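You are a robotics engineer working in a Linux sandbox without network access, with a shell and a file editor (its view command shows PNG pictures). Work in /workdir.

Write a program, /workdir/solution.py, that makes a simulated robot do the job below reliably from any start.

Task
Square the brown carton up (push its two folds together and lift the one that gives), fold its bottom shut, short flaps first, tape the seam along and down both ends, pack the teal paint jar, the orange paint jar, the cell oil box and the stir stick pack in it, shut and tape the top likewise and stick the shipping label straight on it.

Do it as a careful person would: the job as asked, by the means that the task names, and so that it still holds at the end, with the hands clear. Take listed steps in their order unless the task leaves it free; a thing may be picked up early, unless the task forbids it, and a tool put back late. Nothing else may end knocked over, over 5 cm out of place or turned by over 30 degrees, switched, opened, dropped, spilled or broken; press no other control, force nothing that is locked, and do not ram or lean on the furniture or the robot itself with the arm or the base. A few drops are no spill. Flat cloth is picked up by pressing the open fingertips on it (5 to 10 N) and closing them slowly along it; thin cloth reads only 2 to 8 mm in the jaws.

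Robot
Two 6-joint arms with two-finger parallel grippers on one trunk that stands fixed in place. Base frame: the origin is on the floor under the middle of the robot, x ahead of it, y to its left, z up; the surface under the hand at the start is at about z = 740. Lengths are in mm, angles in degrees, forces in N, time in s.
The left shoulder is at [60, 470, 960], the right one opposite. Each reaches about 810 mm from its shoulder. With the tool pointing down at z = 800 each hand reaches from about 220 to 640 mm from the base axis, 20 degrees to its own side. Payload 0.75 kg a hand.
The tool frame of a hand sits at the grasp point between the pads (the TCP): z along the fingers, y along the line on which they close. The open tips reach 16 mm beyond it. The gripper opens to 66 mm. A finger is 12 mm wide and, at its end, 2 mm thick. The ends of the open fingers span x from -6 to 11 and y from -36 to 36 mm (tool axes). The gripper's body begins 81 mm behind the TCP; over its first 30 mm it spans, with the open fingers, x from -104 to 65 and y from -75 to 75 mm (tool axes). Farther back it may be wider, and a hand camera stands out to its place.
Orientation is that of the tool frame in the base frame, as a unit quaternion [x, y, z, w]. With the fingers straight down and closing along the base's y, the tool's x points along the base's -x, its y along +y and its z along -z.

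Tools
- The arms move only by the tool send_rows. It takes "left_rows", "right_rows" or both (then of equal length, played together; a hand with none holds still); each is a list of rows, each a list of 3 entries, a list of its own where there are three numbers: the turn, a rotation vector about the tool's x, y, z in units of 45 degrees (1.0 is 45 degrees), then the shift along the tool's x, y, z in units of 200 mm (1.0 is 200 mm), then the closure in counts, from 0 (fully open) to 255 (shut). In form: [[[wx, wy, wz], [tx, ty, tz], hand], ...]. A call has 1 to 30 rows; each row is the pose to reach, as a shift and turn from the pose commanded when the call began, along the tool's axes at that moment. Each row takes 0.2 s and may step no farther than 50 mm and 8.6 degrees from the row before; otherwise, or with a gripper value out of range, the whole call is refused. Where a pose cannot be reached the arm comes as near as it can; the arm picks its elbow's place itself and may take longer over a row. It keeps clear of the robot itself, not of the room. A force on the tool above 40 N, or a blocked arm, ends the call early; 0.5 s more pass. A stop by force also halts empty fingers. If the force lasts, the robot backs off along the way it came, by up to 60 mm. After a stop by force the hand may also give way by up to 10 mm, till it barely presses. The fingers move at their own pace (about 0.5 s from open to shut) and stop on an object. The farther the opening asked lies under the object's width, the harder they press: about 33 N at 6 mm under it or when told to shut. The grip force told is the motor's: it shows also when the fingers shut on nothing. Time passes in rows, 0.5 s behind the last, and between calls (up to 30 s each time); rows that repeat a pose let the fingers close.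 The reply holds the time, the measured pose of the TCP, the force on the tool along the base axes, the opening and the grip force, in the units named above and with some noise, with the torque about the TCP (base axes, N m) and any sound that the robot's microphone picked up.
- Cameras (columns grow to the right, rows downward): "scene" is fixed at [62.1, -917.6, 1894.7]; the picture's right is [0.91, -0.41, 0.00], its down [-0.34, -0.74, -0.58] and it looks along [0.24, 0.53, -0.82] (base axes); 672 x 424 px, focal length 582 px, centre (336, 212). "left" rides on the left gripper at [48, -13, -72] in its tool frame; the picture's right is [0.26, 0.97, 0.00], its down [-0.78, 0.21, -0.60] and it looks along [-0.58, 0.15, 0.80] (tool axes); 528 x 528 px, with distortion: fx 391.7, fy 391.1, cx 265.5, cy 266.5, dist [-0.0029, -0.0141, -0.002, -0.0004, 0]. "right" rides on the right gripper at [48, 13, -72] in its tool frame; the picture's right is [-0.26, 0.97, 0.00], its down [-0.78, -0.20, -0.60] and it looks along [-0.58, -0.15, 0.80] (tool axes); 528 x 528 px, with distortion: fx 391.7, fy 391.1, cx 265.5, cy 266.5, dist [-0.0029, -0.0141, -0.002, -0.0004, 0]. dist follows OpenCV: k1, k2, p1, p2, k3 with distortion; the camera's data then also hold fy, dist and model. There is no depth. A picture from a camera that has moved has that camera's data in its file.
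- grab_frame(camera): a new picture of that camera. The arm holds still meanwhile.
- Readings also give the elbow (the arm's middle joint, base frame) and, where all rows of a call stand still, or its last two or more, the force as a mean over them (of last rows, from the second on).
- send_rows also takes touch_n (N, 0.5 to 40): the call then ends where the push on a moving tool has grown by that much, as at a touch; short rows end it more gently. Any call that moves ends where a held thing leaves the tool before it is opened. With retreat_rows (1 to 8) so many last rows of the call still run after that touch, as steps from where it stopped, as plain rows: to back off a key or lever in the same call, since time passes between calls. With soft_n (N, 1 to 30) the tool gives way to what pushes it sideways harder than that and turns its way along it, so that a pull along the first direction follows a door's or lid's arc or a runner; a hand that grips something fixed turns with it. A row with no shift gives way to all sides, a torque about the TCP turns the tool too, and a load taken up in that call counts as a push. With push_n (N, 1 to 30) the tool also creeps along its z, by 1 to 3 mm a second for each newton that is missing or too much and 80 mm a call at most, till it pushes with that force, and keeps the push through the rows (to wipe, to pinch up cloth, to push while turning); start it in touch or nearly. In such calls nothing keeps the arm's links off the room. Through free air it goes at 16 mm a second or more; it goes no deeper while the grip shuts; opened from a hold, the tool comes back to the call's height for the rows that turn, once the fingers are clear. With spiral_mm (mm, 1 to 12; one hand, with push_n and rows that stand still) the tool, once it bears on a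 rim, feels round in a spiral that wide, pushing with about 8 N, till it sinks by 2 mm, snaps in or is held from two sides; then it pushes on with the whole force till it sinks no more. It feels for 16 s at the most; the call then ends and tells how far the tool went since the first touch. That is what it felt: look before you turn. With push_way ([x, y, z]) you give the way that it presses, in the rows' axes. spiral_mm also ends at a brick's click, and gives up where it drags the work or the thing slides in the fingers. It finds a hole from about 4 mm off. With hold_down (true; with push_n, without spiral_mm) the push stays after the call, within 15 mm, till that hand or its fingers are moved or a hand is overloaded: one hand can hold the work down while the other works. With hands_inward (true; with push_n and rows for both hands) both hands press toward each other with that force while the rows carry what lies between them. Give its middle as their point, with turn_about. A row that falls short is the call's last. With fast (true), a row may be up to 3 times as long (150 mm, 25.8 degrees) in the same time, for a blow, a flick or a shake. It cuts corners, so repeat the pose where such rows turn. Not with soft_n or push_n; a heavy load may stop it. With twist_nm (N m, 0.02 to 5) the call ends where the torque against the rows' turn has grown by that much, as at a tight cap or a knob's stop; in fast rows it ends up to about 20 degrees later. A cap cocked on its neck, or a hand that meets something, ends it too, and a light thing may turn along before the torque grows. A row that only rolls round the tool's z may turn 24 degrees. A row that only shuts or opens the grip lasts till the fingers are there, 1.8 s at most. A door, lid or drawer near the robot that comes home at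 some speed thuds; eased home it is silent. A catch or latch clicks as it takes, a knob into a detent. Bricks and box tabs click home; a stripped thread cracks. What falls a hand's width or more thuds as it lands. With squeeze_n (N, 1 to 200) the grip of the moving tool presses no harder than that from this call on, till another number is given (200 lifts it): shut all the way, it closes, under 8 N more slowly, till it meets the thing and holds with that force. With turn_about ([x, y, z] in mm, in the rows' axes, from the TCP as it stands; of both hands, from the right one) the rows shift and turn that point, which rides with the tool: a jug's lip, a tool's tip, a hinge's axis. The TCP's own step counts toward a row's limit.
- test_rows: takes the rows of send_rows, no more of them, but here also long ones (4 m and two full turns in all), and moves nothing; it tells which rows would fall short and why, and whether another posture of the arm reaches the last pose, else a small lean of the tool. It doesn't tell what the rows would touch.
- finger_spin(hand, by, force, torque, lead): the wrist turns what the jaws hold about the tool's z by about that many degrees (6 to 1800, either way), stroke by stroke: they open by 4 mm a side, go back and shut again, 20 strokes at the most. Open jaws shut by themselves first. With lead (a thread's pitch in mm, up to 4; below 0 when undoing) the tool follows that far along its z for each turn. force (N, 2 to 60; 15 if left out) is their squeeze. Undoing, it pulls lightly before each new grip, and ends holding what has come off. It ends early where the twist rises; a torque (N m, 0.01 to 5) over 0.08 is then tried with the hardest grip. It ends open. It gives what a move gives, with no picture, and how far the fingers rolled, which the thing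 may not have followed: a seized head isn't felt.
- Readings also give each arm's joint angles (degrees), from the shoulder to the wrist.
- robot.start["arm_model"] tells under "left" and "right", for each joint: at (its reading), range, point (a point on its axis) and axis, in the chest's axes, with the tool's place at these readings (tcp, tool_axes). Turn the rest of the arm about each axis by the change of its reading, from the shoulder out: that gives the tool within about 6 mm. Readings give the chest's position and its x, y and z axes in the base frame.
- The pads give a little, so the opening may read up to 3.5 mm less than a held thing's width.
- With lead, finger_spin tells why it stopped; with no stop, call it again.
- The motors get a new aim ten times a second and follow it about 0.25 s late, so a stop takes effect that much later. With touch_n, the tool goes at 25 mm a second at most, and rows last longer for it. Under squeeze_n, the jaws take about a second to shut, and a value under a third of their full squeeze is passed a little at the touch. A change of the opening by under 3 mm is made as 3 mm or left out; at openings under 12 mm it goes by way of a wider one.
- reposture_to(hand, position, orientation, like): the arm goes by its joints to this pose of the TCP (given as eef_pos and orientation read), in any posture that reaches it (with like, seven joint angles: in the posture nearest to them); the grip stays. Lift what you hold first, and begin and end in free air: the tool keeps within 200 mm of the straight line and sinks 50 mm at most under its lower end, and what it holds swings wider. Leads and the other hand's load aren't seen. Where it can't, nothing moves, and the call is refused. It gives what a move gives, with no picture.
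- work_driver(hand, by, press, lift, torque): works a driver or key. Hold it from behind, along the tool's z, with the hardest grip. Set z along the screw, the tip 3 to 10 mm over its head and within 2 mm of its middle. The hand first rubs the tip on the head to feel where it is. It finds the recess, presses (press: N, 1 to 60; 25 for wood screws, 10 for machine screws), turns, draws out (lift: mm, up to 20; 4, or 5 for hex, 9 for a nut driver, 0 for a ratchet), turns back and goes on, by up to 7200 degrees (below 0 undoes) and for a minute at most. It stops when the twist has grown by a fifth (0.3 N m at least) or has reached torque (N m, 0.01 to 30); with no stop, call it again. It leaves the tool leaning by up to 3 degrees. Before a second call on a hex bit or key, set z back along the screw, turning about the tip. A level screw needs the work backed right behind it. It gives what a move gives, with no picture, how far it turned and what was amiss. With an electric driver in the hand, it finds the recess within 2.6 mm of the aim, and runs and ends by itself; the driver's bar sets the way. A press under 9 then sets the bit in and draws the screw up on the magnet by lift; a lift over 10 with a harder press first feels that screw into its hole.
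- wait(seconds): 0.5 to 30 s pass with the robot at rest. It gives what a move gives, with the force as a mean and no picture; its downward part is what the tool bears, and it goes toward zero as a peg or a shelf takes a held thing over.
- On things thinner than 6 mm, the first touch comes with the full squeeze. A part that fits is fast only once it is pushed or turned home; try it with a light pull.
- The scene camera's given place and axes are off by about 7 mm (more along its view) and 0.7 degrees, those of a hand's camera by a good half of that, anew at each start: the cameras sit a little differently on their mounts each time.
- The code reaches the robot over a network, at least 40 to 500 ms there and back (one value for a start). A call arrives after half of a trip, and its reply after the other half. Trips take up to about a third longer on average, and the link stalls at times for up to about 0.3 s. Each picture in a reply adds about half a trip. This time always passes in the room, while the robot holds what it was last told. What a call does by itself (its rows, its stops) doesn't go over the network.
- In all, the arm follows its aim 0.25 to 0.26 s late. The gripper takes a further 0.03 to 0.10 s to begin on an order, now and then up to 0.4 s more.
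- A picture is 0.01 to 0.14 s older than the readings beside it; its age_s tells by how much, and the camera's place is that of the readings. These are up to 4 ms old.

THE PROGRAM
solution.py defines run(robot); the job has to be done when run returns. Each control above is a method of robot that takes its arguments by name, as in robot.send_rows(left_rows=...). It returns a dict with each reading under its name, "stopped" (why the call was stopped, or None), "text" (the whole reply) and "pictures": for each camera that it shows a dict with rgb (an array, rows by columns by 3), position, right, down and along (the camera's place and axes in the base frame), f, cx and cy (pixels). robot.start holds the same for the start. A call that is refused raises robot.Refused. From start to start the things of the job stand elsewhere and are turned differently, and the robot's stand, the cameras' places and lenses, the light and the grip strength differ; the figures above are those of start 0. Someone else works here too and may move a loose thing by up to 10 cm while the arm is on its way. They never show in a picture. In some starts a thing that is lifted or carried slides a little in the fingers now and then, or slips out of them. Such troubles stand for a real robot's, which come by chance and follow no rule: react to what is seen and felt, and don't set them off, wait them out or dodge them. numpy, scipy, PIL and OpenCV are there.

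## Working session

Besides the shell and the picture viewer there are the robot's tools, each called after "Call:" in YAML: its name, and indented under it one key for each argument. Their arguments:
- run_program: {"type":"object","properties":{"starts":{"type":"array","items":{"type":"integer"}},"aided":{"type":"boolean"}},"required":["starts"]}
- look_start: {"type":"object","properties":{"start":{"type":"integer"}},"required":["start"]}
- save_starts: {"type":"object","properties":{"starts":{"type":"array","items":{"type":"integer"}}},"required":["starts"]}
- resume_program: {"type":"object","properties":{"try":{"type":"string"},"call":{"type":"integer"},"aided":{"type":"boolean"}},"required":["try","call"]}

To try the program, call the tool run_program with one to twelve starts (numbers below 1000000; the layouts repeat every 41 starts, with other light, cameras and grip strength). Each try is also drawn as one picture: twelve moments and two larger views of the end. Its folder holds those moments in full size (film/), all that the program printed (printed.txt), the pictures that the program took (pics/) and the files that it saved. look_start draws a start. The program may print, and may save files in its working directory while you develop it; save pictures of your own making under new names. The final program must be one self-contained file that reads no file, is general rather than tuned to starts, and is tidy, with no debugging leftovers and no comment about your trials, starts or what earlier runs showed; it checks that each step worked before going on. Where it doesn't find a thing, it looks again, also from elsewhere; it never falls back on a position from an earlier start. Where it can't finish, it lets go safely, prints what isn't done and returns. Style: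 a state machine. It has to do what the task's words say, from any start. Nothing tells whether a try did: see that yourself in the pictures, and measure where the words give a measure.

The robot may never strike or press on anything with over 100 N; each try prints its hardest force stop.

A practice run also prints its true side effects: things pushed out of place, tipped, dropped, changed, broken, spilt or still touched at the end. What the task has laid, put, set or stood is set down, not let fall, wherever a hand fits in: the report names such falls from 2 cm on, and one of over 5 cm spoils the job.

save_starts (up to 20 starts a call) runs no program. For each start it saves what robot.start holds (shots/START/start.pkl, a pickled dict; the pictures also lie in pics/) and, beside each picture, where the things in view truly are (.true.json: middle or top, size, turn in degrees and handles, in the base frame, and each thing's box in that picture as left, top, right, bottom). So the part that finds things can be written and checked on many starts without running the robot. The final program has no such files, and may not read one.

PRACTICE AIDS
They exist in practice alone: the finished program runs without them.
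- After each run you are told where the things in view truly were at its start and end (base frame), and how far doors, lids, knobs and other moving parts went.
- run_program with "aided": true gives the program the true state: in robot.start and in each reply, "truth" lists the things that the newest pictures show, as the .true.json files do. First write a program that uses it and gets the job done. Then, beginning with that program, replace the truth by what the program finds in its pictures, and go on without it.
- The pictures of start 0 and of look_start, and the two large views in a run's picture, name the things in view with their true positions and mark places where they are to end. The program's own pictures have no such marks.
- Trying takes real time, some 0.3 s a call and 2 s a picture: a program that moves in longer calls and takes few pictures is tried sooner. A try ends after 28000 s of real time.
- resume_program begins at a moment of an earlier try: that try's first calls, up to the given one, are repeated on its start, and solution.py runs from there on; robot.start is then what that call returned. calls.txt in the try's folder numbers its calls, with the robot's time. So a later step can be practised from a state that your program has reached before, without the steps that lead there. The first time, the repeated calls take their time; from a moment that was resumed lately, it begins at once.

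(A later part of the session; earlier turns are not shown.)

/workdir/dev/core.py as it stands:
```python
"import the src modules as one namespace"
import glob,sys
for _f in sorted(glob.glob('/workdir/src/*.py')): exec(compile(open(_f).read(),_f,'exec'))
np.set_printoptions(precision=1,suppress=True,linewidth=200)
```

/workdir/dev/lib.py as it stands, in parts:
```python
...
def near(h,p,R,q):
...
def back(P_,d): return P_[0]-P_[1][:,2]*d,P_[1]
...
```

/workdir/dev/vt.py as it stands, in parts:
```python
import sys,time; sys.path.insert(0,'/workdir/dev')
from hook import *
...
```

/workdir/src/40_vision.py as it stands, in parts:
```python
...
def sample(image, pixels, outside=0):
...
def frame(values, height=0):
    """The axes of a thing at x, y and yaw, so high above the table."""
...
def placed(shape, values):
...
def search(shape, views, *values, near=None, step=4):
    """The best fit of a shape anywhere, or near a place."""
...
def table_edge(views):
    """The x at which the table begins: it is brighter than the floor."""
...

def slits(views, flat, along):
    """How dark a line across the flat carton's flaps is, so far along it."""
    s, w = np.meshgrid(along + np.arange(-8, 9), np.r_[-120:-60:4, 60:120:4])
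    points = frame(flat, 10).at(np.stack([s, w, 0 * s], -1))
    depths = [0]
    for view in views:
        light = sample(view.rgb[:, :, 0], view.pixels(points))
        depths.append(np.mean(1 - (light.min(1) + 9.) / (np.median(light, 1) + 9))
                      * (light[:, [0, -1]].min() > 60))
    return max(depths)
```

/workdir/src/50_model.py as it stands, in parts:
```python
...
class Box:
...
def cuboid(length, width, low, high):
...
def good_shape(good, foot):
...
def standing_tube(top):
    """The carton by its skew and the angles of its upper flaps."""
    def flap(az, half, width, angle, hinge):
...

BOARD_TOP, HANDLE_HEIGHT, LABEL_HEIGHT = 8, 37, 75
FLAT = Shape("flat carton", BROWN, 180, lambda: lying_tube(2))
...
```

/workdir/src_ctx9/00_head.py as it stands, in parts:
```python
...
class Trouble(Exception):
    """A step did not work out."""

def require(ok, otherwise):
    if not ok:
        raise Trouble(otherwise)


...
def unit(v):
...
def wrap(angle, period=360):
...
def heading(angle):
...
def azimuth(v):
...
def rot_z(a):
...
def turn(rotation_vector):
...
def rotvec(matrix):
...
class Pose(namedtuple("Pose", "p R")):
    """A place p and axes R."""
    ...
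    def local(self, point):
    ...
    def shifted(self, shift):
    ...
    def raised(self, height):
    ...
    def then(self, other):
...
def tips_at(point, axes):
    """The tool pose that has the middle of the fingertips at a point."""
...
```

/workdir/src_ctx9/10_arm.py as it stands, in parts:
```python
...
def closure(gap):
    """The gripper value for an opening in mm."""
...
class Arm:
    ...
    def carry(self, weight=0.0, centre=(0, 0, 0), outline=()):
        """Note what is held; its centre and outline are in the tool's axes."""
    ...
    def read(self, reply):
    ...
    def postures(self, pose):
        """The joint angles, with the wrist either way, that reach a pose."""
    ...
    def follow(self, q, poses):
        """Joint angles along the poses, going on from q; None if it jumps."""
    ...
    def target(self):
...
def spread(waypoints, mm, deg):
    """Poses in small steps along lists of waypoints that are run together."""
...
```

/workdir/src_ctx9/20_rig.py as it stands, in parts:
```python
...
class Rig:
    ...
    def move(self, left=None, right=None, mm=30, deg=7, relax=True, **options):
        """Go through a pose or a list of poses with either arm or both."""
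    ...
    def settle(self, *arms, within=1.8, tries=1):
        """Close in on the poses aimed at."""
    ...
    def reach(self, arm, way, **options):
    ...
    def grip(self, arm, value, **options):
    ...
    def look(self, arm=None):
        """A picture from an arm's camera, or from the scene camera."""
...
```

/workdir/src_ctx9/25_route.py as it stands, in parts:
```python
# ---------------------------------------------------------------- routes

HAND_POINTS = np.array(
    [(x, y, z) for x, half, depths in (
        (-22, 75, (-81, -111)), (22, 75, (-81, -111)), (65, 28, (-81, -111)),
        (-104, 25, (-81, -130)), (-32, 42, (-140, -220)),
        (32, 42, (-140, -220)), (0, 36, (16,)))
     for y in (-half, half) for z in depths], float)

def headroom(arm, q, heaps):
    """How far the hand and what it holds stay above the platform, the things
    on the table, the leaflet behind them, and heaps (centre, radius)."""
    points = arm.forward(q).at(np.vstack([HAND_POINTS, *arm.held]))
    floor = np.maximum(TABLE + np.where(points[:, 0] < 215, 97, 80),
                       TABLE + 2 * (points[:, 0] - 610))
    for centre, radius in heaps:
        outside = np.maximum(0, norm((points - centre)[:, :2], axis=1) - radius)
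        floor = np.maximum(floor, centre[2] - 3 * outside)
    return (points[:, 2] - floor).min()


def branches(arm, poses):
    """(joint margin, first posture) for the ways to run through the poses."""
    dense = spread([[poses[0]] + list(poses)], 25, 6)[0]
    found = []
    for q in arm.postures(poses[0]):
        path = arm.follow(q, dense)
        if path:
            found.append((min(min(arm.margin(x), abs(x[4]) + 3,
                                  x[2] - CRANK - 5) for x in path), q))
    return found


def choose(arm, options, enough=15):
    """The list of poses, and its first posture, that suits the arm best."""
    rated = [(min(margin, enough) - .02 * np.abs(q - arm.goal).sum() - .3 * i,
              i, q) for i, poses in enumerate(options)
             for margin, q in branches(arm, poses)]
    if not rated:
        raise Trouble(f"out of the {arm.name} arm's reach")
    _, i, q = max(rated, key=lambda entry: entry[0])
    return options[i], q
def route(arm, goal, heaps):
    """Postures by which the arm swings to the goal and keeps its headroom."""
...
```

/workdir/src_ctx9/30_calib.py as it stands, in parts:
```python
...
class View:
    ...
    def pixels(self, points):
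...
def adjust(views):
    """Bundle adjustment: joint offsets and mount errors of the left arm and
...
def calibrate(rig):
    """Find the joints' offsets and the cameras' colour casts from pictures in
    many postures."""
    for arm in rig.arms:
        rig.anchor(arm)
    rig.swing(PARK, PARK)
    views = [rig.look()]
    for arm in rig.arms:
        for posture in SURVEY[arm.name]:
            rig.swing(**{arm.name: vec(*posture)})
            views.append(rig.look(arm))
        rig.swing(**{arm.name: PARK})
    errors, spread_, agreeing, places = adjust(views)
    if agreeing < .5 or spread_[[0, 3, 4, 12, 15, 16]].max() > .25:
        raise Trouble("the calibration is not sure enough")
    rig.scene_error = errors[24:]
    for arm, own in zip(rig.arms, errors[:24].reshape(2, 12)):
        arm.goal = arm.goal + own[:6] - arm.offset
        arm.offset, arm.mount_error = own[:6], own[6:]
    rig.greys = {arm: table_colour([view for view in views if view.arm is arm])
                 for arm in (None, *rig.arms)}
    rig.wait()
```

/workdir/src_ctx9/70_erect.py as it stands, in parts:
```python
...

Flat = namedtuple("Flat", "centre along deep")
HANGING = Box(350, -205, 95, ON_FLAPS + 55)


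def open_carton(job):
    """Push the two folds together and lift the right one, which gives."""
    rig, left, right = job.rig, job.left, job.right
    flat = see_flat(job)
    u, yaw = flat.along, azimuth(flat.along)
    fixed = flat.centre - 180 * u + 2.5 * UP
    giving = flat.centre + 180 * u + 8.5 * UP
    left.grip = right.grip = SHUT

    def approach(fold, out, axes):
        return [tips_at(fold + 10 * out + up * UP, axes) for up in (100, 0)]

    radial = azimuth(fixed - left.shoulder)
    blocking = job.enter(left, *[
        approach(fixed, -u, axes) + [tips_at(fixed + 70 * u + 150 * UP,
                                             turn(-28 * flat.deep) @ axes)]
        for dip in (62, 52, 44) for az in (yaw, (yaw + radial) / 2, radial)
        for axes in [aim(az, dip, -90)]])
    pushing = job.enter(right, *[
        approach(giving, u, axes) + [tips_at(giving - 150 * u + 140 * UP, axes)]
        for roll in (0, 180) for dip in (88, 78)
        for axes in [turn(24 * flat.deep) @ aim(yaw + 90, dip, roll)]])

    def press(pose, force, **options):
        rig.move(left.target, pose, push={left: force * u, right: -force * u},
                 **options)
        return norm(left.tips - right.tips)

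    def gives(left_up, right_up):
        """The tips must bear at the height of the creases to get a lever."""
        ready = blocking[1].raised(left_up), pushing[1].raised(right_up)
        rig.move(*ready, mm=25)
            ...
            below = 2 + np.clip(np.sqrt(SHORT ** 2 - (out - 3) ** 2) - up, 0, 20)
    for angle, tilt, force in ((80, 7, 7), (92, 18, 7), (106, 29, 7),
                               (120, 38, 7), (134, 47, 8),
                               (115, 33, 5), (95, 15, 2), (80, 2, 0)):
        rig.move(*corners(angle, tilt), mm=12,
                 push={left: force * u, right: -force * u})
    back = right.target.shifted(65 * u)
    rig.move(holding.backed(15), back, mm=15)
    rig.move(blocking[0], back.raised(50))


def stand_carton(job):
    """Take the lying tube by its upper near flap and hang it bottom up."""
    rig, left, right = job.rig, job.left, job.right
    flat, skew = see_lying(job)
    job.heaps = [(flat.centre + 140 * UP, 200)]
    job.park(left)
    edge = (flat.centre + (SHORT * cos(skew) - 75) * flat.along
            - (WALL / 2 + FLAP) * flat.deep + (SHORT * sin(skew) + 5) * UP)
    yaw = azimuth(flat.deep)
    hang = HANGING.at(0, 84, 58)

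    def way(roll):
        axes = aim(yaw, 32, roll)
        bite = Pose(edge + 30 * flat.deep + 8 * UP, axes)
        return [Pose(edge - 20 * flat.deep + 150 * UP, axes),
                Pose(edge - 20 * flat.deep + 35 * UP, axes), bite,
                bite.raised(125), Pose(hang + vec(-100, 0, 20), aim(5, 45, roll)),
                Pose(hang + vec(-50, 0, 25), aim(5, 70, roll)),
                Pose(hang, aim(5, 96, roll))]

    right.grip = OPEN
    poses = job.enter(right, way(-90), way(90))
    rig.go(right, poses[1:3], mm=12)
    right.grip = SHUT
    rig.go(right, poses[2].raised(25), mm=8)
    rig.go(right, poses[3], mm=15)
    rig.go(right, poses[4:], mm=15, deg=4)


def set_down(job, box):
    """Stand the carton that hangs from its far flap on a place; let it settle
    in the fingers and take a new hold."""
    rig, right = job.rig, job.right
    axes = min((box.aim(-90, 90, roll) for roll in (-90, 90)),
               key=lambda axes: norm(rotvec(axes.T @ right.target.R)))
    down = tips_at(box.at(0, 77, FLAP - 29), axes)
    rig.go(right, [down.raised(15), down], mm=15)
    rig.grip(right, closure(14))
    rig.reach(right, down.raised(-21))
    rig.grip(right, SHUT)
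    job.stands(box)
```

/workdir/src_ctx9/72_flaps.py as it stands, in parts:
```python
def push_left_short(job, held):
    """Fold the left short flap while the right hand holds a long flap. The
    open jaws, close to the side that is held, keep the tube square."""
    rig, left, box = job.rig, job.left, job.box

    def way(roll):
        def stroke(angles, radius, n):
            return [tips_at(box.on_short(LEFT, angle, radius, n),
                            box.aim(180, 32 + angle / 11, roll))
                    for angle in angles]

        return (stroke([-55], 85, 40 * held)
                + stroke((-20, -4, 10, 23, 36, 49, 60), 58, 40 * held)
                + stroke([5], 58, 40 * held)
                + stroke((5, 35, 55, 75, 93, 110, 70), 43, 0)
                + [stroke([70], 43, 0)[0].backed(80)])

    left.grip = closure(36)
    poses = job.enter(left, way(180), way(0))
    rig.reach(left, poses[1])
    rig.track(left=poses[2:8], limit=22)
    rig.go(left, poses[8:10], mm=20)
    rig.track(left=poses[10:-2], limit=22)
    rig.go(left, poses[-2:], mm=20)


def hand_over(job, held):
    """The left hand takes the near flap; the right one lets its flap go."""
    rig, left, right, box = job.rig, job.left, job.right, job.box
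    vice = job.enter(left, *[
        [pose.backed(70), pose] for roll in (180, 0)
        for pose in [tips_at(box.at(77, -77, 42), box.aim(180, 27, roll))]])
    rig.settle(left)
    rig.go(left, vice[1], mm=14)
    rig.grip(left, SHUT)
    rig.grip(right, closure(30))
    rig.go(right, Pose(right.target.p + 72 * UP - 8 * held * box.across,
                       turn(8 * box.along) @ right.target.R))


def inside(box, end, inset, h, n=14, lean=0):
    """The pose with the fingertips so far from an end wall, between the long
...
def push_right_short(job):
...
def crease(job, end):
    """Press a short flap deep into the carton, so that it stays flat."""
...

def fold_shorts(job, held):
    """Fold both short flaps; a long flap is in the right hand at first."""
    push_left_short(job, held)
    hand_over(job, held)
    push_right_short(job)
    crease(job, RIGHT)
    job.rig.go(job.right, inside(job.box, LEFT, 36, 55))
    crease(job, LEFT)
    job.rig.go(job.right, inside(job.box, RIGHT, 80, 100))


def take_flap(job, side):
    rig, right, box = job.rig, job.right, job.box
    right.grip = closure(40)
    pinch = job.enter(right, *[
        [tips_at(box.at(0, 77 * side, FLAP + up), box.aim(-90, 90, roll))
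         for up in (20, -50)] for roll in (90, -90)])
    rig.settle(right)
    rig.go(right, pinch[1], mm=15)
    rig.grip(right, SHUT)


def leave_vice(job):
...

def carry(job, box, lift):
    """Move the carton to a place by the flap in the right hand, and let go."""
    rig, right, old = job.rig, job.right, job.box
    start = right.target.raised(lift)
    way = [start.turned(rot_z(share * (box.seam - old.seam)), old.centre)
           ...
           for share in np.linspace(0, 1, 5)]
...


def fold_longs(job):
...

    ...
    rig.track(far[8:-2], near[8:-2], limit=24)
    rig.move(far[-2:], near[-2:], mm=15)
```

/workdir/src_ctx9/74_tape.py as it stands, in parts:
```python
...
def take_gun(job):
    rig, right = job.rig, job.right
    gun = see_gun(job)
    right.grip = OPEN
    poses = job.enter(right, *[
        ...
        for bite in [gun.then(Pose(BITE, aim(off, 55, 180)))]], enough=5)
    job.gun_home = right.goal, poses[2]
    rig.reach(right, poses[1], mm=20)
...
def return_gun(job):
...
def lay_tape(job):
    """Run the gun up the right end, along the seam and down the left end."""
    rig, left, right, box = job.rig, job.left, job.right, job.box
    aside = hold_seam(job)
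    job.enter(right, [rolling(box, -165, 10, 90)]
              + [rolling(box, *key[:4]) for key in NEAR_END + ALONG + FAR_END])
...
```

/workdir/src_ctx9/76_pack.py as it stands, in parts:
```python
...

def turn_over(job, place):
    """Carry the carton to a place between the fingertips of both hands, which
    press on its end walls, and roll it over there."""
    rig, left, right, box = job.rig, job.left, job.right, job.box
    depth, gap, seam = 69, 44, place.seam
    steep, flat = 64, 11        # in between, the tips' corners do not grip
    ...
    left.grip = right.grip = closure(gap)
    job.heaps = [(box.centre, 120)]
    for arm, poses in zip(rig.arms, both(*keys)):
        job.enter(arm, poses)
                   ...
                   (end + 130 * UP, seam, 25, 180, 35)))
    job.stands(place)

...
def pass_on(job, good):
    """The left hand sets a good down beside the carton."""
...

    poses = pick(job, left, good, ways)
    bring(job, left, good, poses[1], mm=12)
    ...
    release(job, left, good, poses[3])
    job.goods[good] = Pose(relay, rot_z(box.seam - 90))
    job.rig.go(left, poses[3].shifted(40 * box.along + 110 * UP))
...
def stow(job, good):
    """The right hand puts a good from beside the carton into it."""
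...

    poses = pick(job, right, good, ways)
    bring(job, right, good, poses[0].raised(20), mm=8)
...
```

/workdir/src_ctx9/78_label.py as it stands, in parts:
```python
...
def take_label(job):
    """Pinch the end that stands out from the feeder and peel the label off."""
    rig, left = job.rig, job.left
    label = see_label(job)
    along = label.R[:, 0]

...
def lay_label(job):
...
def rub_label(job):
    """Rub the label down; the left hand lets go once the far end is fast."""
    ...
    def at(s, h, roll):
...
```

```bash
cd /workdir && cat > dev/ed.py <<'E'
def sub(f,a,b,n=1):
    import glob
    f=glob.glob(f'/workdir/src/{f}*')[0] if '/' not in f else f
    s=open(f).read(); assert a in s,(f,a); open(f,'w').write(s.replace(a,b,n))
def put(f,name,text):
    "replace the top-level def/class `name` (or method 'Class.name') by text"
    import glob,ast
    f=glob.glob(f'/workdir/src/{f}*')[0] if '/' not in f else f
    s=open(f).read(); body=ast.parse(s).body
    for part in name.split('.'):
        node=[n for n in body if getattr(n,'name',None)==part][0]; body=node.body
    L=s.split('\n'); a=min([node.lineno]+[d.lineno for d in node.decorator_list])-1; b=node.end_lineno
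    if not text.strip():
        while b<len(L)-1 and not L[b].strip(): b+=1
    open(f,'w').write('\n'.join(L[:a]+(text.strip('\n').split('\n') if text.strip() else [])+L[b:]))
E
python3 - <<'E'
import sys; sys.path.insert(0,'dev')
from ed import *
put('40','slits','''
def slits(views, flat, along):
    """How dark a line across the flat carton's flaps is, so far along it."""
    s, w = np.meshgrid(along + np.arange(-8, 9), np.r_[-120:-60:4, 60:120:4])
    points = frame(flat, 10).at(np.stack([s, w, 0 * s], -1))
    light = np.array([sample(view.rgb[:, :, 0], view.pixels(points))
                      for view in views], float)
    beside = light[:, :, [0, -1]].min(2)
    return np.mean((beside > 60) * (beside - light.min(2)) / (beside + 1), 1).max()
''')
sub('30','''    errors, spread_, agreeing, places = adjust(views)
    if agreeing < .5 or spread_[[0, 3, 4, 12, 15, 16]].max() > .25:
        raise Trouble("the calibration is not sure enough")
''','''    errors, doubt, agreeing, places = adjust(views)
    require(agreeing > .5 and doubt[[0, 3, 4, 12, 15, 16]].max() < .25,
            "the calibration is not sure enough")
''')
sub('25','''

def headroom(''','''PLATFORM = vec(195, 0, 833)     # the upper front edge of the robot's own stand


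def headroom(''')
sub('25','float)PLAT','float)\nPLAT') if 'float)PLAT' in open('src/25_route.py').read() else 0
put('25','branches','''
def branches(arm, poses):
    """(margin, first posture) for the ways to run through the poses."""
    dense = spread([[poses[0]] + list(poses)], 25, 6)[0]
    room = min((pose.at(HAND_POINTS) - PLATFORM)[:, ::2].max(1).min()
               for pose in dense)
    found = []
    for q in arm.postures(poses[0]):
        path = arm.follow(q, dense)
        if path and room > 0:
            found.append((min(min(arm.margin(x), abs(x[4]) + 3,
                                  x[2] - CRANK - 5, room) for x in path), q))
    return found


def ease(arm, *options):
    """The margin with which an arm can run through the best list of poses."""
    return max([margin for poses in options
                for margin, _ in branches(arm, poses)], default=-1)
''')
E
cat > src/65_job.py <<'E'

# ---------------------------------------------------------------- the job

OVERVIEW = {"left": (48, 70), "right": (-18, 18, 48)}
SURE = .42          # the quality from which on a fit counts


class Job:
    """What is known of the work, and the moves that all steps share."""

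    def __init__(self, robot):
        self.rig = Rig(robot)
        self.left, self.right = self.rig.arms
        self.seen = {}              # each thing's last values, by its name
        self.heaps = []
        self.spot = None            # where the carton is shut and taped
        self.box = None
        self.flaps = ALL_UP
        self.packed = []
        self.board_home = self.gun_home = self.label_grip = None

    def swing(self, arm, posture):
        for stop in route(arm, posture, self.heaps):
            self.rig.swing(**{arm.name: stop})

    def enter(self, arm, *options, enough=15):
        """Swing to the start of the best of some lists of poses; return it."""
        poses, posture = choose(arm, options, enough)
        self.swing(arm, posture)
        return poses

    def park(self, *arms):
        for arm in arms:
            if np.abs(arm.goal - PARK).max() > 1:
                self.swing(arm, PARK)

    def watch(self, arm, point, distance, dips=(90, 80, 70)):
        """Take a picture with the point a little above the fingertips."""
        def facing(dip):
            axes = aim(azimuth(point - arm.shoulder), dip)
            camera = Pose(np.zeros(3), axes).then(arm.mount)
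            sight = camera.R @ unit((0, -.22, 1))
            return [Pose(point - distance * sight - camera.p, axes)]

        arm.grip = OPEN
        self.enter(arm, *map(facing, dips))
        return self.rig.look(arm)

    def overview(self, *arms):
        """Pictures of the table from high up, and from the scene camera."""
        views = []
        for arm in arms:
            arm.grip = OPEN
            for waist in OVERVIEW[arm.name]:
                self.swing(arm, vec(waist, -17, 90, 0, 106, 0))
                views.append(self.rig.look(arm))
            self.park(arm)
        return views + [self.rig.look()]

    def locate(self, shape, guess, *arms, distance=430):
        """Find a thing near a guess, and failing that anywhere."""
        middle = np.vstack(placed(shape, guess)).mean(0)
        views = [self.watch(arm, middle, distance) for arm in arms]
        views.append(self.rig.look())
        found = fit(shape, guess, views)
        if found.quality < .6:
            found = max(found, search(shape, views, *guess[3:], near=guess),
                        key=lambda entry: entry.quality)
        if found.quality < SURE:
            found = search(shape, self.overview(*arms), *guess[3:])
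        require(found.quality >= SURE, f"the {shape.name} is not to be seen")
        values = self.seen[shape.name] = found.values
        values[2] = guess[2] + wrap(values[2] - guess[2], shape.period)
        return values

    def find_again(self, shape, *arms, **options):
        return self.locate(shape, self.seen[shape.name], *arms, **options)

    def confirm(self, shape, *arms, within=12):
        """Make sure, without moving, that a thing is still where it was."""
        values = self.seen[shape.name]
        found = fit(shape, values, [self.rig.look(arm) for arm in arms], 25)
        if found.quality < .25 or norm((found.values - values)[:2]) > within:
            raise Moved(f"the {shape.name} has moved")
        return found.values

    def stands(self, box):
        self.box = box
        self.heaps = [(box.at(0, 0, FLAP * cos(min(self.flaps))), 135)]
        return box

    def find_box(self):
        """Look at the standing carton. While its flaps are up it may be askew;
        it is then taken as it will stand when squared up from its far wall."""
        box = self.box
        x, y, seam, skew, *flaps = self.locate(
            standing_tube(box.top), (*box.centre[:2], box.seam, 0, *self.flaps),
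            *self.rig.arms)
        centre = vec(x, y, 0)
        if self.flaps == ALL_UP:
            centre -= rot_z(seam) @ vec(sin(skew), cos(skew) - 1, 0) * SHORT / 2
        self.stands(Box(*centre[:2], seam, box.top))
        return flaps


def survey(job):
    """Find all things, and choose where to work."""
    views = job.overview(job.left, job.right)

    def find(shape, near=None):
        found = search(shape, views, near=near)
        for arm, y in ((job.right, -600), (job.right, -250), (job.left, 50)):
            if found.quality < SURE:
                views.append(job.watch(arm, vec(470, y, TABLE), 430))
                job.park(arm)
                found = search(shape, views, near=near)
        require(found.quality >= SURE, f"the {shape.name} is not to be seen")
        job.seen[shape.name] = found.values
        return found.values

    goods = [find(good_shape(good, BOARD_TOP)) for good in GOODS]
    job.board_home = find(BOARD, np.median(goods, axis=0))
    label, flat = find(LABEL), find(FLAT)
    find(GUN)
    label[2] = wrap(label[2], 180)
    if slits(views, flat, 30) > slits(views, flat, -30):
        flat[2] -= 180
    job.spot = vec(np.clip(table_edge(views) + 122, 350, 415), -120, TABLE)

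E
cat > src/68_room.py <<'E'

# ---------------------------------------------------------------- making room

def sliding(arm, track):
    """The options to run the fingertips along points, at slopes that grip."""
    az = azimuth(np.mean(track, axis=0) - arm.shoulder)
    points = [track[0] + 100 * UP, *track, track[-1] + 100 * UP]
    return [[tips_at(point, aim(az, dip, roll)) for point in points]
            for dip, roll in ((88, 0), (79, 0), (49, 90), (49, -90))]


def track_of(local, old, new):
    """The way of a point on a thing that goes from old values to new ones."""
    return [frame(values).at(local) for values in np.linspace(old, new, 5)]


def slide(job, tracks):
    """Press fingertips on a loose thing and take it along, {arm: points}."""
    rig = job.rig
    ways = {}
    for arm, track in tracks.items():
        arm.grip = SHUT
        ways[arm] = job.enter(arm, *sliding(arm, track), enough=8)

    def all_go(part, drag=None, **options):
        push = {arm: drag * unit(track[-1] - track[0]) - 9 * UP
                for arm, track in tracks.items() if drag is not None}
        rig.move(**{arm.name: part(way) for arm, way in ways.items()},
                 push=push, **options)

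    all_go(lambda way: way[1].raised(12), mm=20)
    rig.settle(*ways, within=3)
    all_go(lambda way: way[1], 0, mm=6, relax=False)
    all_go(lambda way: way[1], 2.5, relax=False)
    all_go(lambda way: way[2:-1], 4, mm=12, relax=False)
    all_go(lambda way: way[-2], 0, relax=False)
    all_go(lambda way: way[-1], mm=20)


def shift(job, local, old, new):
    """Slide a thing with the hand that reaches; else half of the way."""
    track = track_of(local, old, new)
    arm = max(job.rig.arms, key=lambda arm: ease(arm, *sliding(arm, track)[:2]))
    if ease(arm, *sliding(arm, track)[:2]) < 5 and norm((new - old)[:2]) > 30:
        shift(job, local, old, (old + new) / 2)
    else:
        job.park(*set(job.rig.arms) - {arm})
        slide(job, {arm: track})


def move_board(job, wanted, within):
    """Slide the order board until wanted(its values), a shift, is small."""
    for _ in range(5):
        board = job.seen[BOARD.name]
        if norm(wanted(board)) < within:
            return
        shift(job, (0, 0, BOARD_TOP), board, board + (*wanted(board), 0))
        job.park(job.left, job.right)
        job.locate(BOARD, board + (*wanted(board), 0), job.left)
    raise Trouble("the order board does not follow the fingers")


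def clear_space(job):
    """Slide the order board out of the way of the work."""
    def wanted(board):
        overlap = job.spot[1] + 150 - placed(BOARD, board)[0][:, 1].min()
        return vec(0, max(overlap, 0))

    move_board(job, wanted, 10)


def surroundings(job):
    """Points on the rims of what the flat carton has to keep clear of."""
    def rim(shape, middle, length, width):
        corners = cuboid(length, width, 0, 0)[[0, 2, 6, 4, 0]] + (*middle, 0)
        return frame(job.seen[shape.name]).at(
            np.vstack(np.linspace(corners[:-1], corners[1:], 8)))

    return np.vstack([rim(LABEL, (15, 0), 144, 118), rim(BOARD, (0, 0), 200, 200),
                      rim(GUN, (93, 17), 350, 180),
                      np.linspace((200, -600, 0), (200, 100, 0), 30)])


def bring_flat(job):
    """Slide the flat carton to where both hands can open it."""
    left, right = job.left, job.right
    home = vec(job.spot[0], job.spot[1] - 115, -90)
    things = surroundings(job)

    def overlap(values):
        outside = np.abs(frame(values).local(things)[:, :2]) - FLAT_HALF
        return max(0, 8 - outside.max(1).min())

    def cost(new):
        return norm((new - home) * (1, 1, 4)) + 3 * sum(
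            map(overlap, np.linspace(flat, new, 5)[1:]))

    def with_both(new):
        point = frame((flat + new) / 2).local(vec(320, -150, 0))[:2]
        point = np.clip(point, 30 - FLAT_HALF, FLAT_HALF - 30)
        other = np.clip(point - 190 * unit(point), 30 - FLAT_HALF, FLAT_HALF - 30)
        return {left: track_of((*point, FLAT_TOP), flat, new),
                right: track_of((*other, FLAT_TOP), flat, new)}

    flat = job.seen[FLAT.name]
    for _ in range(8):
        flat[2] = home[2] + wrap(flat[2] - home[2])
        off = flat - home
        if (abs(off[2]) < 18 and off[1] > -35 and overlap(flat) < 4
                and ease(left, *blocking_ways(left, flat)) > 10):
            return
        places = [home + (dx, dy, 0) for dx in range(-15, 150, 15)
                  for dy in range(-150, 60, 15)]
        straight, turned = (
            min([vec(x, y, yaw) for x, y, _ in places], key=cost)
            for yaw in (flat[2], flat[2] - np.clip(off[2], -45, 45)))
        tracks = with_both(turned)
        if (cost(turned) < cost(straight) - 40
                and ease(left, *sliding(left, tracks[left])) > 5):
            slide(job, tracks)
            new = turned
        else:
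            job.park(left)
            slide(job, {right: track_of((0, 0, FLAT_TOP), flat, straight)})
            new = straight
        flat = job.locate(FLAT, new, left, right, distance=480)
    raise Trouble("the flat carton cannot be brought within reach")


def restore_board(job):
    """Slide the order board back, after the carton if that is in its way."""
    home, box = job.board_home, job.box
    board = job.find_again(BOARD, job.left)
    if norm((board - home)[:2]) < 25:
        return
    overlap = box.centre[1] + 150 - placed(BOARD, home)[0][:, 1].min()
    if overlap > 10:
        carton = vec(*box.centre[:2], box.seam)
        shift(job, (0, 0, box.top - TABLE), carton, carton - (0, overlap, 0))
        job.stands(Box(carton[0], carton[1] - overlap, box.seam, box.top))
    move_board(job, lambda board: (home - board)[:2], 20)

E
python3 - <<'E'
import sys; sys.path.insert(0,'/workdir/dev')
from ed import *
sub('00','''def require(ok''','''class Moved(Trouble):
    """A thing is no longer where the hand was going to take it."""


def require(ok''')
sub('50','BOARD_TOP, HANDLE_HEIGHT, LABEL_HEIGHT = 8, 37, 75','FLAT_HALF = vec((LONG + SHORT) / 2, WALL / 2 + FLAP)\nBOARD_TOP, FLAT_TOP, HANDLE_HEIGHT, LABEL_HEIGHT = 8, 12, 37, 75')
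sub('70','''Flat = namedtuple("Flat", "centre along deep")
HANGING = Box(350, -205, 95, ON_FLAPS + 55)
''','''def stand_for(job, top):
    """Where the carton stands to be packed and have its short flaps folded."""
    return Box(job.spot[0] - 10, job.spot[1] - 90, 95, top)


def approach(fold, outward, axes):
    return [tips_at(fold + 10 * outward + up * UP, axes) for up in (100, 0)]


def blocking_ways(left, values):
    """The left hand's options to hold against the flat carton's left fold."""
    flat = frame(values)
    fold, (along, deep, _) = flat.at((-FLAT_HALF[0], 0, 2.5)), flat.R.T
    radial = azimuth(fold - left.shoulder)
    return [approach(fold, -along, axes)
            + [tips_at(fold + 70 * along + 150 * UP, turn(-28 * deep) @ axes)]
            for share in (0, .25)
            for axes in [aim(values[2] + share * (radial - values[2]), 64, -90)]]
''')
s=open('/workdir/src/70_erect.py').read(); a=s.index('    flat = see_flat(job)'); b=s.index('    pushing = job.enter')
s=s[:a]+'''    values = job.find_again(FLAT, left, right, distance=480)
    flat, yaw = frame(values), values[2]
    u, deep, _ = flat.R.T
    giving = flat.at((FLAT_HALF[0], 0, 8.5))
    left.grip = right.grip = SHUT
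    blocking = job.enter(left, *blocking_ways(left, values))
'''+s[b:]
s=s.replace('''aim(yaw + 90, dip, roll)]])
''','''aim(yaw + 90, dip, roll)]])
    job.confirm(FLAT, left, right, None)
''')
a=s.index('    flat, skew = see_lying'); b=s.index('    def way(roll):')
s=s[:a]+'''    values = job.seen[LYING.name]
    flat, (yaw, skew) = frame(values), values[2:]
    deep = flat.R[:, 1]
    job.park(left)
    edge = flat.at((SHORT * (cos(skew) - .5), -FLAT_HALF[1], SHORT * sin(skew) + 5))
    stand = stand_for(job, ON_FLAPS)
    hang = stand.at(0, 84, 113)

'''+s[b:]
s=s.replace('flat.deep','deep').replace('''    rig.move(blocking[0], back.raised(50))
''','''    rig.move(blocking[0], back.raised(50))
    job.heaps = [(flat.at((-60, 0, SHORT)), 170)]
    skew = job.locate(LYING, (*values, 78), left, right, distance=480)[3]
    require(skew > 55, "the carton has sunk flat again")
''').replace('''    rig.go(right, poses[4:], mm=15, deg=4)
''','''    rig.go(right, poses[4:], mm=15, deg=4)
    set_down(job, stand)
''').replace('''    poses = job.enter(right, way(-90), way(90))
''','''    poses = job.enter(right, way(-90), way(90))
    job.confirm(LYING, right, None)
''')
open('/workdir/src/70_erect.py','w').write(s)
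put('70','set_down','''
def set_down(job, box):
    """Stand the carton that hangs from its far flap on a place."""
    rig, right = job.rig, job.right
    axes = min((box.aim(-90, 90, roll) for roll in (-90, 90)),
               key=lambda axes: norm(rotvec(axes.T @ right.target.R)))
    down = tips_at(box.at(0, 77, FLAP - 29), axes)
    rig.go(right, [down.raised(15), down], mm=15)
    rig.grip(right, closure(30))
    rig.go(right, down.raised(60))
    job.stands(box)
''')
put('72','fold_shorts','''
def fold_shorts(job):
    """Fold both short flaps while a long flap is held, and take the carton to
    the place where it is taped."""
    rig, right = job.rig, job.right
    stand = stand_for(job, job.box.top)
    job.find_box()
    if (norm(job.box.centre - stand.centre) > 40
            or abs(job.box.seam - stand.seam) > 14):
        take_flap(job, NEAR)
        carry(job, stand)
        job.find_box()
    take_flap(job, FAR)
    push_left_short(job)
    hand_over(job)
    push_right_short(job)
    job.flaps = SHORTS_DOWN
    crease(job, RIGHT)
    rig.go(right, inside(job.box, LEFT, 36, 55))
    crease(job, LEFT)
    rig.go(right, inside(job.box, RIGHT, 80, 100))
    take_flap(job, NEAR, check=False)
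    leave_vice(job)
    carry(job, Box(*job.spot[:2], SEAM, job.box.top))
''')
sub('72','def push_left_short(job, held)','def push_left_short(job)'); sub('72','40 * held','40',9); sub('72','def hand_over(job, held)','def hand_over(job)'); sub('72','8 * held * box','8 * box')
sub('72','holds a long flap. The','holds the far flap. The')
sub('72','def take_flap(job, side):','def take_flap(job, side, check=True):')
sub('72','''    rig.settle(right)
    rig.go(right, pinch[1]''','''    rig.settle(right)
    if check:
        job.confirm(standing_tube(box.top), job.left, None)
    rig.go(right, pinch[1]''')
sub('72','def carry(job, box, lift):','def carry(job, box):')
sub('72','''    start = right.target.raised(lift)''','''    lift = 22 if box.top == ON_FLAPS else 0
    start = right.target.raised(lift)''')
sub('72','''    rig, left, right, box = job.rig, job.left, job.right, job.box

    def stroke(side, axes):''','''    job.find_box()
    rig, left, right, box = job.rig, job.left, job.right, job.box

    def stroke(side, axes):''')
sub('72','''    rig.move(far[-2:], near[-2:], mm=15)
''','''    rig.move(far[-2:], near[-2:], mm=15)
    job.flaps = SPRUNG
''')
sub('74','    gun = see_gun(job)\n','    gun = frame(job.find_again(GUN, right, distance=360), HANDLE_HEIGHT)\n')
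sub('74','''    job.gun_home = right.goal''','''    job.confirm(GUN, right)
    job.gun_home = right.goal''')
s=open('/workdir/src/74_tape.py').read().rstrip('\n')+'''


def tape(job):
    """Tape the seam along and down both ends, and see that it holds."""
    job.find_box()
    take_gun(job)
    lay_tape(job)
    return_gun(job)
    job.flaps = ALL_DOWN
    job.find_box()

'''
open('/workdir/src/74_tape.py','w').write(s)
sub('76','\n\n\n# ------','\n# ------') if open('/workdir/src/76_pack.py').read().startswith('\n\n\n') else 0
sub('76','def turn_over(job, place):\n    """Carry the carton to a place','def turn_over(job):\n    """Carry the carton to its stand')
sub('76','    depth, gap, seam = 69','    place = stand_for(job, ON_BOTTOM)\n    depth, gap, seam = 69')
sub('76','    job.heaps = [(box.centre, 120)]\n','')
sub('76','    job.stands(place)','    job.flaps = ALL_UP\n    job.stands(place)')
put('76','pick','''
def pick(job, arm, good, foot, ways):
    """Take a good that stands so high. ways(its pose) gives the options, each
    a list of poses from above the grasp on; the chosen one is returned."""
    rig, shape = job.rig, good_shape(good, foot)
    thing = frame(job.find_again(shape, arm, distance=300), foot)
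    arm.grip = closure(good.size[1] + 18)
    poses = job.enter(arm, *ways(thing))[1:]
    rig.reach(arm, poses[0].raised(45), mm=20)
    seen = frame(job.confirm(shape, arm, within=8), foot)
    poses[0] = poses[0].shifted(seen.p - thing.p)
    require(rig.track(**{arm.name: [poses[0].raised(up) for up in (28, 14, 0)]},
                      limit=20), f"the fingers met the {good.name}")
    rig.grip(arm, SHUT, squeeze_n=14)
    arm.carry(1, outline=[(x, 0, 45) for x in (-50, 50)])
    return poses
''')
sub('76','pick(job, left, good, ways)','pick(job, left, good, BOARD_TOP, ways)'); sub('76','pick(job, right, good, ways)','pick(job, right, good, 0, ways)')
sub('76','job.goods[good] = Pose(relay, rot_z(box.seam - 90))','job.seen[good.name] = vec(*relay[:2], box.seam - 90)')
s=open('/workdir/src/76_pack.py').read().rstrip('\n')+'''


def pack(job):
    for good in GOODS:
        if good not in job.packed:
            job.find_box()
            pass_on(job, good)
            stow(job, good)
            job.packed.append(good)

'''
open('/workdir/src/76_pack.py','w').write(s)
sub('78','# ------','\n# ------')
sub('78','    label = see_label(job)\n','    label = frame(job.find_again(LABEL, left, distance=300), LABEL_HEIGHT)\n')
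s=open('/workdir/src/78_label.py').read().rstrip('\n')+'''


def stick_label(job):
    take_label(job)
    lay_label(job)
    rub_label(job)
    job.find_box()

'''
open('/workdir/src/78_label.py','w').write(s)
E
cat > src/90_main.py <<'E'

# ---------------------------------------------------------------- the states

State = namedtuple("State", "action then after_trouble")
STATES = {
    "calibrate": State(lambda job: calibrate(job.rig), "survey", None),
    "survey": State(survey, "clear space", None),
    "clear space": State(clear_space, "bring carton", None),
    "bring carton": State(bring_flat, "square up", None),
    "square up": State(open_carton, "stand up", "bring carton"),
    "stand up": State(stand_carton, "fold bottom short flaps", None),
    "fold bottom short flaps": State(fold_shorts, "fold bottom long flaps", None),
    "fold bottom long flaps": State(fold_longs, "tape bottom", None),
    "tape bottom": State(tape, "turn over", None),
    "turn over": State(turn_over, "pack", None),
    "pack": State(pack, "fold top short flaps", None),
    "fold top short flaps": State(fold_shorts, "fold top long flaps", None),
    "fold top long flaps": State(fold_longs, "tape top", None),
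    "tape top": State(tape, "stick label", None),
    "stick label": State(stick_label, "restore board", None),
    "restore board": State(restore_board, None, None)}

E
cat src/25_route.py | head -14
```

```text
# ---------------------------------------------------------------- routes

HAND_POINTS = np.array(
    [(x, y, z) for x, half, depths in (
        (-22, 75, (-81, -111)), (22, 75, (-81, -111)), (65, 28, (-81, -111)),
        (-104, 25, (-81, -130)), (-32, 42, (-140, -220)),
        (32, 42, (-140, -220)), (0, 36, (16,)))
     for y in (-half, half) for z in depths], float)
PLATFORM = vec(195, 0, 833)     # the upper front edge of the robot's own stand


def headroom(arm, q, heaps):
    """How far the hand and what it holds stay above the platform, the things
    on the table, the leaflet behind them, and heaps (centre, radius)."""
```

```bash
cd /workdir && python3 - <<'E'
import sys; sys.path.insert(0,'/workdir/dev')
from ed import *
sub('70','axes = aim(yaw, 32, roll)','axes = aim(yaw + 90, 32, roll)')
sub('/workdir/dev/dry2.py','def one(s):','''loc0=Job.locate
def loc(j,shape,guess,*a,**k):
    if os.environ.get('V') and G.state=='bring carton': G.path+=' '+str(np.rint(guess).astype(int))
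    return loc0(j,shape,guess,*a,**k)
Job.locate=loc
def one(s):
    G.path=str(np.rint(SITES[s]['flat']).astype(int)) if os.environ.get('V') else \'\'''')
sub('/workdir/dev/dry2.py',"+' '+err","+' '+err+G.path")
E
V=1 python3 dev/dry2.py -u "square up" 2>/dev/null | cut -c1-230 | sed 's/  */ /g'
```

```text
0 x357 c26 p11 [ 366 -337 -83] [ 357 -235 -83]
1 x350 c16 p8 [ 381 -266 -88]
2 x350 c36 p14 [ 410 -296 -72] [ 380 -235 -72] [ 350 -235 -90]
3 x350 c26 p11 [ 408 -275 -100] [ 365 -235 -100]
4 x396 c26 p11 [ 404 -277 -97] [ 396 -235 -97]
5 x351 c36 p14 [ 496 -381 -59] [ 396 -190 -59] [ 366 -235 -90]
6 x360 c7 p6 [ 389 -220 -75]
7 x350 c7 p6 [ 397 -163 -87]
8 x350 c7 p6 [ 386 -265 -86]
9 x357 c36 p14 [ 431 -322 -62] [ 402 -235 -62] [ 357 -235 -90]
10 x354 c7 p6 [ 377 -172 -103]
11 x357 c7 p6 [ 378 -205 -94]
12 x354 c26 p11 [ 351 -300 -88] [ 354 -235 -88]
13 x350 c29 p11 FAIL bring carton: LinAlgError('SVD did not converge') [('68', 124), ('68', 33), ('68', 28)][ 439 -258 -119] [ 410 -235 -119]
14 x350 c16 p8 [ 404 -262 -87]
15 x366 c16 p8 [ 366 -200 -90]
16 x350 c16 p8 [ 482 -226 -79]
17 x350 c29 p11 FAIL bring carton: LinAlgError('SVD did not converge') [('68', 124), ('68', 33), ('68', 28)][ 418 -310 -112] [ 395 -265 -112]
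18 x402 c29 p11 FAIL bring carton: LinAlgError('SVD did not converge') [('68', 124), ('68', 33), ('68', 28)][ 457 -279 -98] [ 402 -235 -98]
19 x351 c36 p14 [ 437 -285 -57] [ 411 -235 -57] [ 351 -235 -90]
20 x411 c26 p11 [ 408 -355 -92] [ 396 -220 -92]
21 x360 c17 p9 [ 365 -223 -71] [ 360 -235 -90]
22 x381 c26 p12 [ 443 -315 -62] [ 411 -235 -62] [ 381 -235 -90]
23 x354 c26 p11 [ 400 -292 -90] [ 354 -235 -90]
24 x357 c36 p14 [ 421 -370 -54] [ 387 -250 -54] [ 357 -235 -90]
25 x378 c29 p11 FAIL bring carton: LinAlgError('SVD did not converge') [('68', 124), ('68', 33), ('68', 28)][ 407 -323 -110] [ 393 -235 -110]
26 x360 c26 p11 [ 355 -327 -96] [ 360 -235 -96]
27 x357 c36 p14 [ 375 -431 -77] [ 372 -205 -77] [ 342 -235 -90]
28 x351 c7 p6 [ 464 -199 -88]
29 x411 c7 p6 [ 436 -204 -79]
30 x415 c36 p14 [ 535 -273 -103] [ 415 -235 -103] [ 415 -235 -90]
31 x369 c26 p11 [ 377 -410 -96] [ 354 -205 -96]
32 x360 c16 p8 [ 456 -191 -84]
33 x357 c29 p11 FAIL bring carton: LinAlgError('SVD did not converge') [('68', 124), ('68', 33), ('68', 28)][ 511 -270 1] [ 402 -235 1]
34 x369 c36 p14 [ 398 -392 -101] [ 354 -235 -101] [ 354 -235 -90]
35 x369 c7 p6 [ 365 -255 -96]
36 x350 c26 p12 [ 449 -147 -55] [ 410 -250 -55] [ 350 -235 -90]
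37 x369 c16 p9 [ 400 -292 -90] [ 354 -235 -90]
38 x402 c26 p11 [ 398 -316 -95] [ 402 -235 -95]
39 x363 c16 p9 [ 396 -305 -74] [ 378 -250 -74]
40 x369 c26 p11 [ 373 -235 -70] [ 369 -235 -90]
```

```bash
cd /workdir && cat > /tmp/r.py <<'E'
import sys; sys.path.insert(0,'/workdir/dev')
from core import *
L,R=Arm('left'),Arm('right')
print('blocking: lowest centre y with ease>10; rows yaw, cols x')
for yaw in(-70,-80,-90,-100,-110): print(yaw,[min([y for y in range(-400,-100,10) if ease(L,*blocking_ways(L,(x,y,yaw)))>10],default=None) for x in(340,370,400,430,460)])
print('left sliding lowest y, per option')
for x in(280,320,360,400,440): print(x,[min([y for y in range(-300,100,10) if ease(L,sliding(L,[vec(x,y,752)])[i])>5],default=None) for i in range(4)],[max([y for y in range(-300,300,10) if ease(R,sliding(R,[vec(x,y,752)])[i])>5],default=None) for i in range(2)])
E
python3 /tmp/r.py
```

```text
blocking: lowest centre y with ease>10; rows yaw, cols x
-70 [None, -310, -290, -280, -260]
-80 [-310, -300, -280, -260, -240]
-90 [-300, -280, -260, -240, -210]
-100 [-270, -240, -220, -190, -160]
-110 [-220, -200, -170, -140, None]
left sliding lowest y, per option
280 [-80, -110, None, None] [80, 110]
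320 [-60, -90, None, -180] [60, 90]
360 [-40, -70, -170, -170] [40, 70]
400 [-10, -50, -150, -150] [10, 50]
440 [20, -20, -120, -120] [-20, 20]
```

```bash
cd /workdir && python3 - <<'E'
import sys; sys.path.insert(0,'/workdir/dev')
from ed import *
put('68','bring_flat','''
def two_tracks(job, old, new):
    """The ways of both hands' fingertips that turn the flat carton, with the
    left hand as far from the goods as it reaches."""
    left, right = job.rig.arms
    points = [vec(s, w, FLAT_TOP) for s in range(-150, 151, 30)
              for w in range(-90, 91, 30)]
    for point in sorted(points, key=lambda p: np.max(track_of(p, old, new), 0)[1]):
        track = track_of(point, old, new)
        if ease(left, *sliding(left, track)) > 7:
            other = point - 170 * unit(point * (1, 1, 0) - (1, 0, 0))
            return {left: track, right: track_of(other, old, new)}
    return None


def bring_flat(job):
    """Slide the flat carton to where both hands can open it."""
    left, right = job.rig.arms
    home = vec(job.spot[0], job.spot[1] - 105, -90)
    places = [home + (dx, dy, 0) for dx in range(-15, 150, 15)
              for dy in range(-150, 60, 15)]
    things = surroundings(job)

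    def overlap(values):
        outside = np.abs(frame(values).local(things)[:, :2]) - FLAT_HALF
        return max(0, 8 - outside.max(1).min())

    def cost(new):
        return norm((new - home) * (1, 1, 4)) + 3 * sum(
            map(overlap, np.linspace(flat, new, 5)[1:]))

    for _ in range(8):
        flat = job.find_again(FLAT, left, right, distance=480)
        flat[2] = home[2] + wrap(flat[2] - home[2])
        off = flat - home
        if (abs(off[2]) < 18 and off[0] < 70 and overlap(flat) < 6
                and ease(left, *blocking_ways(left, flat)) > 10):
            return
        new, turned = (min([vec(x, y, yaw) for x, y, _ in places], key=cost)
                       for yaw in (flat[2], flat[2] - np.clip(off[2], -45, 45)))
        tracks = abs(off[2]) > 5 and two_tracks(job, flat, turned)
        if tracks:
            new = turned
        else:
            job.park(left)
            tracks = {right: track_of((0, 0, FLAT_TOP), flat, new)}
        slide(job, tracks)
        job.seen[FLAT.name] = new
    raise Trouble("the flat carton cannot be brought within reach")
''')
sub('68','drag * unit(track[-1] - track[0])','drag * heading(azimuth(track[-1] - track[0]))')
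sub('70','values = job.find_again(FLAT, left, right, distance=480)','values = job.seen[FLAT.name]')
E
V=1 python3 dev/dry2.py -u "square up" 2>/dev/null | cut -c1-230 | sed 's/  */ /g' | grep -E 'FAIL|=|\].*\].*\]'; time python3 dev/dry2.py 7 0 30 24 28 2>&1 | cut -c1-500
```

```text
0 x357 c28 p14 [ 366 -337 -83] [ 366 -337 -83] [ 357 -225 -83]
2 x350 c28 p14 [ 410 -296 -72] [ 410 -296 -72] [ 350 -225 -90]
3 x350 c28 p14 [ 408 -275 -100] [ 408 -275 -100] [ 365 -225 -100]
4 x396 c28 p14 [ 404 -277 -97] [ 404 -277 -97] [ 396 -225 -90]
5 x351 c16 p8 FAIL bring carton: Trouble("out of the left arm's reach") [('68', 115), ('65', 77), ('dr', 52)][ 496 -381 -59] [ 496 -381 -59]
9 x357 c16 p8 FAIL bring carton: Trouble("out of the left arm's reach") [('68', 115), ('65', 77), ('dr', 52)][ 431 -322 -62] [ 431 -322 -62]
12 x354 c28 p14 [ 351 -300 -88] [ 351 -300 -88] [ 354 -225 -88]
13 x350 c38 p17 [ 439 -258 -119] [ 439 -258 -119] [ 410 -225 -119] [ 350 -225 -90]
16 x350 c28 p14 [ 482 -226 -79] [ 482 -226 -79] [ 350 -225 -90]
17 x350 c38 p17 [ 418 -310 -112] [ 418 -310 -112] [ 395 -255 -112] [ 350 -225 -90]
18 x402 c28 p14 [ 457 -279 -98] [ 457 -279 -98] [ 402 -225 -90]
19 x351 c28 p14 bricar:lgoods=2 [ 437 -285 -57] [ 437 -285 -57] [ 351 -225 -90]
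20 x411 c16 p8 FAIL bring carton: Trouble("out of the left arm's reach") [('68', 115), ('65', 77), ('dr', 52)][ 408 -355 -92] [ 408 -355 -92]
21 x360 c19 p12 [ 365 -223 -71] [ 365 -223 -71] [ 360 -225 -90]
22 x381 c7 p6 FAIL bring carton: Trouble("out of the left arm's reach") [('68', 115), ('65', 77), ('dr', 52)][ 443 -315 -62] [ 443 -315 -62]
23 x354 c28 p14 [ 400 -292 -90] [ 400 -292 -90] [ 354 -225 -90]
24 x357 c16 p8 FAIL bring carton: Trouble("out of the left arm's reach") [('68', 115), ('65', 77), ('dr', 52)][ 421 -370 -54] [ 421 -370 -54]
25 x378 c38 p17 bricar:lelbow=12 [ 407 -323 -110] [ 407 -323 -110] [ 393 -225 -110] [ 378 -240 -90]
26 x360 c28 p14 [ 355 -327 -96] [ 355 -327 -96] [ 360 -240 -96]
27 x357 c16 p8 FAIL bring carton: Trouble("out of the left arm's reach") [('68', 115), ('65', 77), ('dr', 52)][ 375 -431 -77] [ 375 -431 -77]
28 x351 c19 p12 [ 464 -199 -88] [ 464 -199 -88] [ 351 -225 -88]
30 x415 c16 p8 FAIL bring carton: Trouble("out of the left arm's reach") [('68', 115), ('65', 77), ('dr', 52)][ 535 -273 -103] [ 535 -273 -103]
31 x369 c16 p8 FAIL bring carton: Trouble("out of the left arm's reach") [('68', 115), ('65', 77), ('dr', 52)][ 377 -410 -96] [ 377 -410 -96]
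32 x360 c28 p14 [ 456 -191 -84] [ 456 -191 -84] [ 360 -225 -90]
33 x357 c48 p20 bricar:lelbow=9 [ 511 -270 1] [ 511 -270 1] [ 402 -240 1] [ 432 -210 -44] [ 357 -225 -89]
34 x369 c16 p8 FAIL bring carton: Trouble("out of the left arm's reach") [('68', 115), ('65', 77), ('dr', 52)][ 398 -392 -101] [ 398 -392 -101]
36 x350 c19 p12 [ 449 -147 -55] [ 449 -147 -55] [ 350 -225 -90]
37 x369 c19 p12 [ 400 -292 -90] [ 400 -292 -90] [ 354 -225 -90]
38 x402 c28 p14 [ 398 -316 -95] [ 398 -316 -95] [ 387 -225 -95]
39 x363 c19 p12 [ 396 -305 -74] [ 396 -305 -74] [ 363 -225 -90]
40 x369 c28 p14 [ 373 -235 -70] [ 373 -235 -70] [ 369 -225 -90]
7 x350 c72 p17 squup:lgoods=5 FAIL fold bottom short flaps: Trouble("out of the left arm's reach") [('72', 80), ('65', 96), ('dr', 52)]
0 x357 c91 p22 squup:lgoods=5 FAIL fold bottom short flaps: Trouble("out of the left arm's reach") [('72', 80), ('65', 96), ('dr', 52)]
30 x415 c16 p8  FAIL bring carton: Trouble("out of the left arm's reach") [('68', 115), ('65', 77), ('dr', 52)]
24 x357 c16 p8  FAIL bring carton: Trouble("out of the left arm's reach") [('68', 115), ('65', 77), ('dr', 52)]
28 x351 c82 p20 squup:lgoods=5 FAIL fold bottom short flaps: Trouble("out of the left arm's reach") [('72', 80), ('65', 96), ('dr', 52)]
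real	0m2.366s
user	0m3.844s
sys	0m0.044s
```

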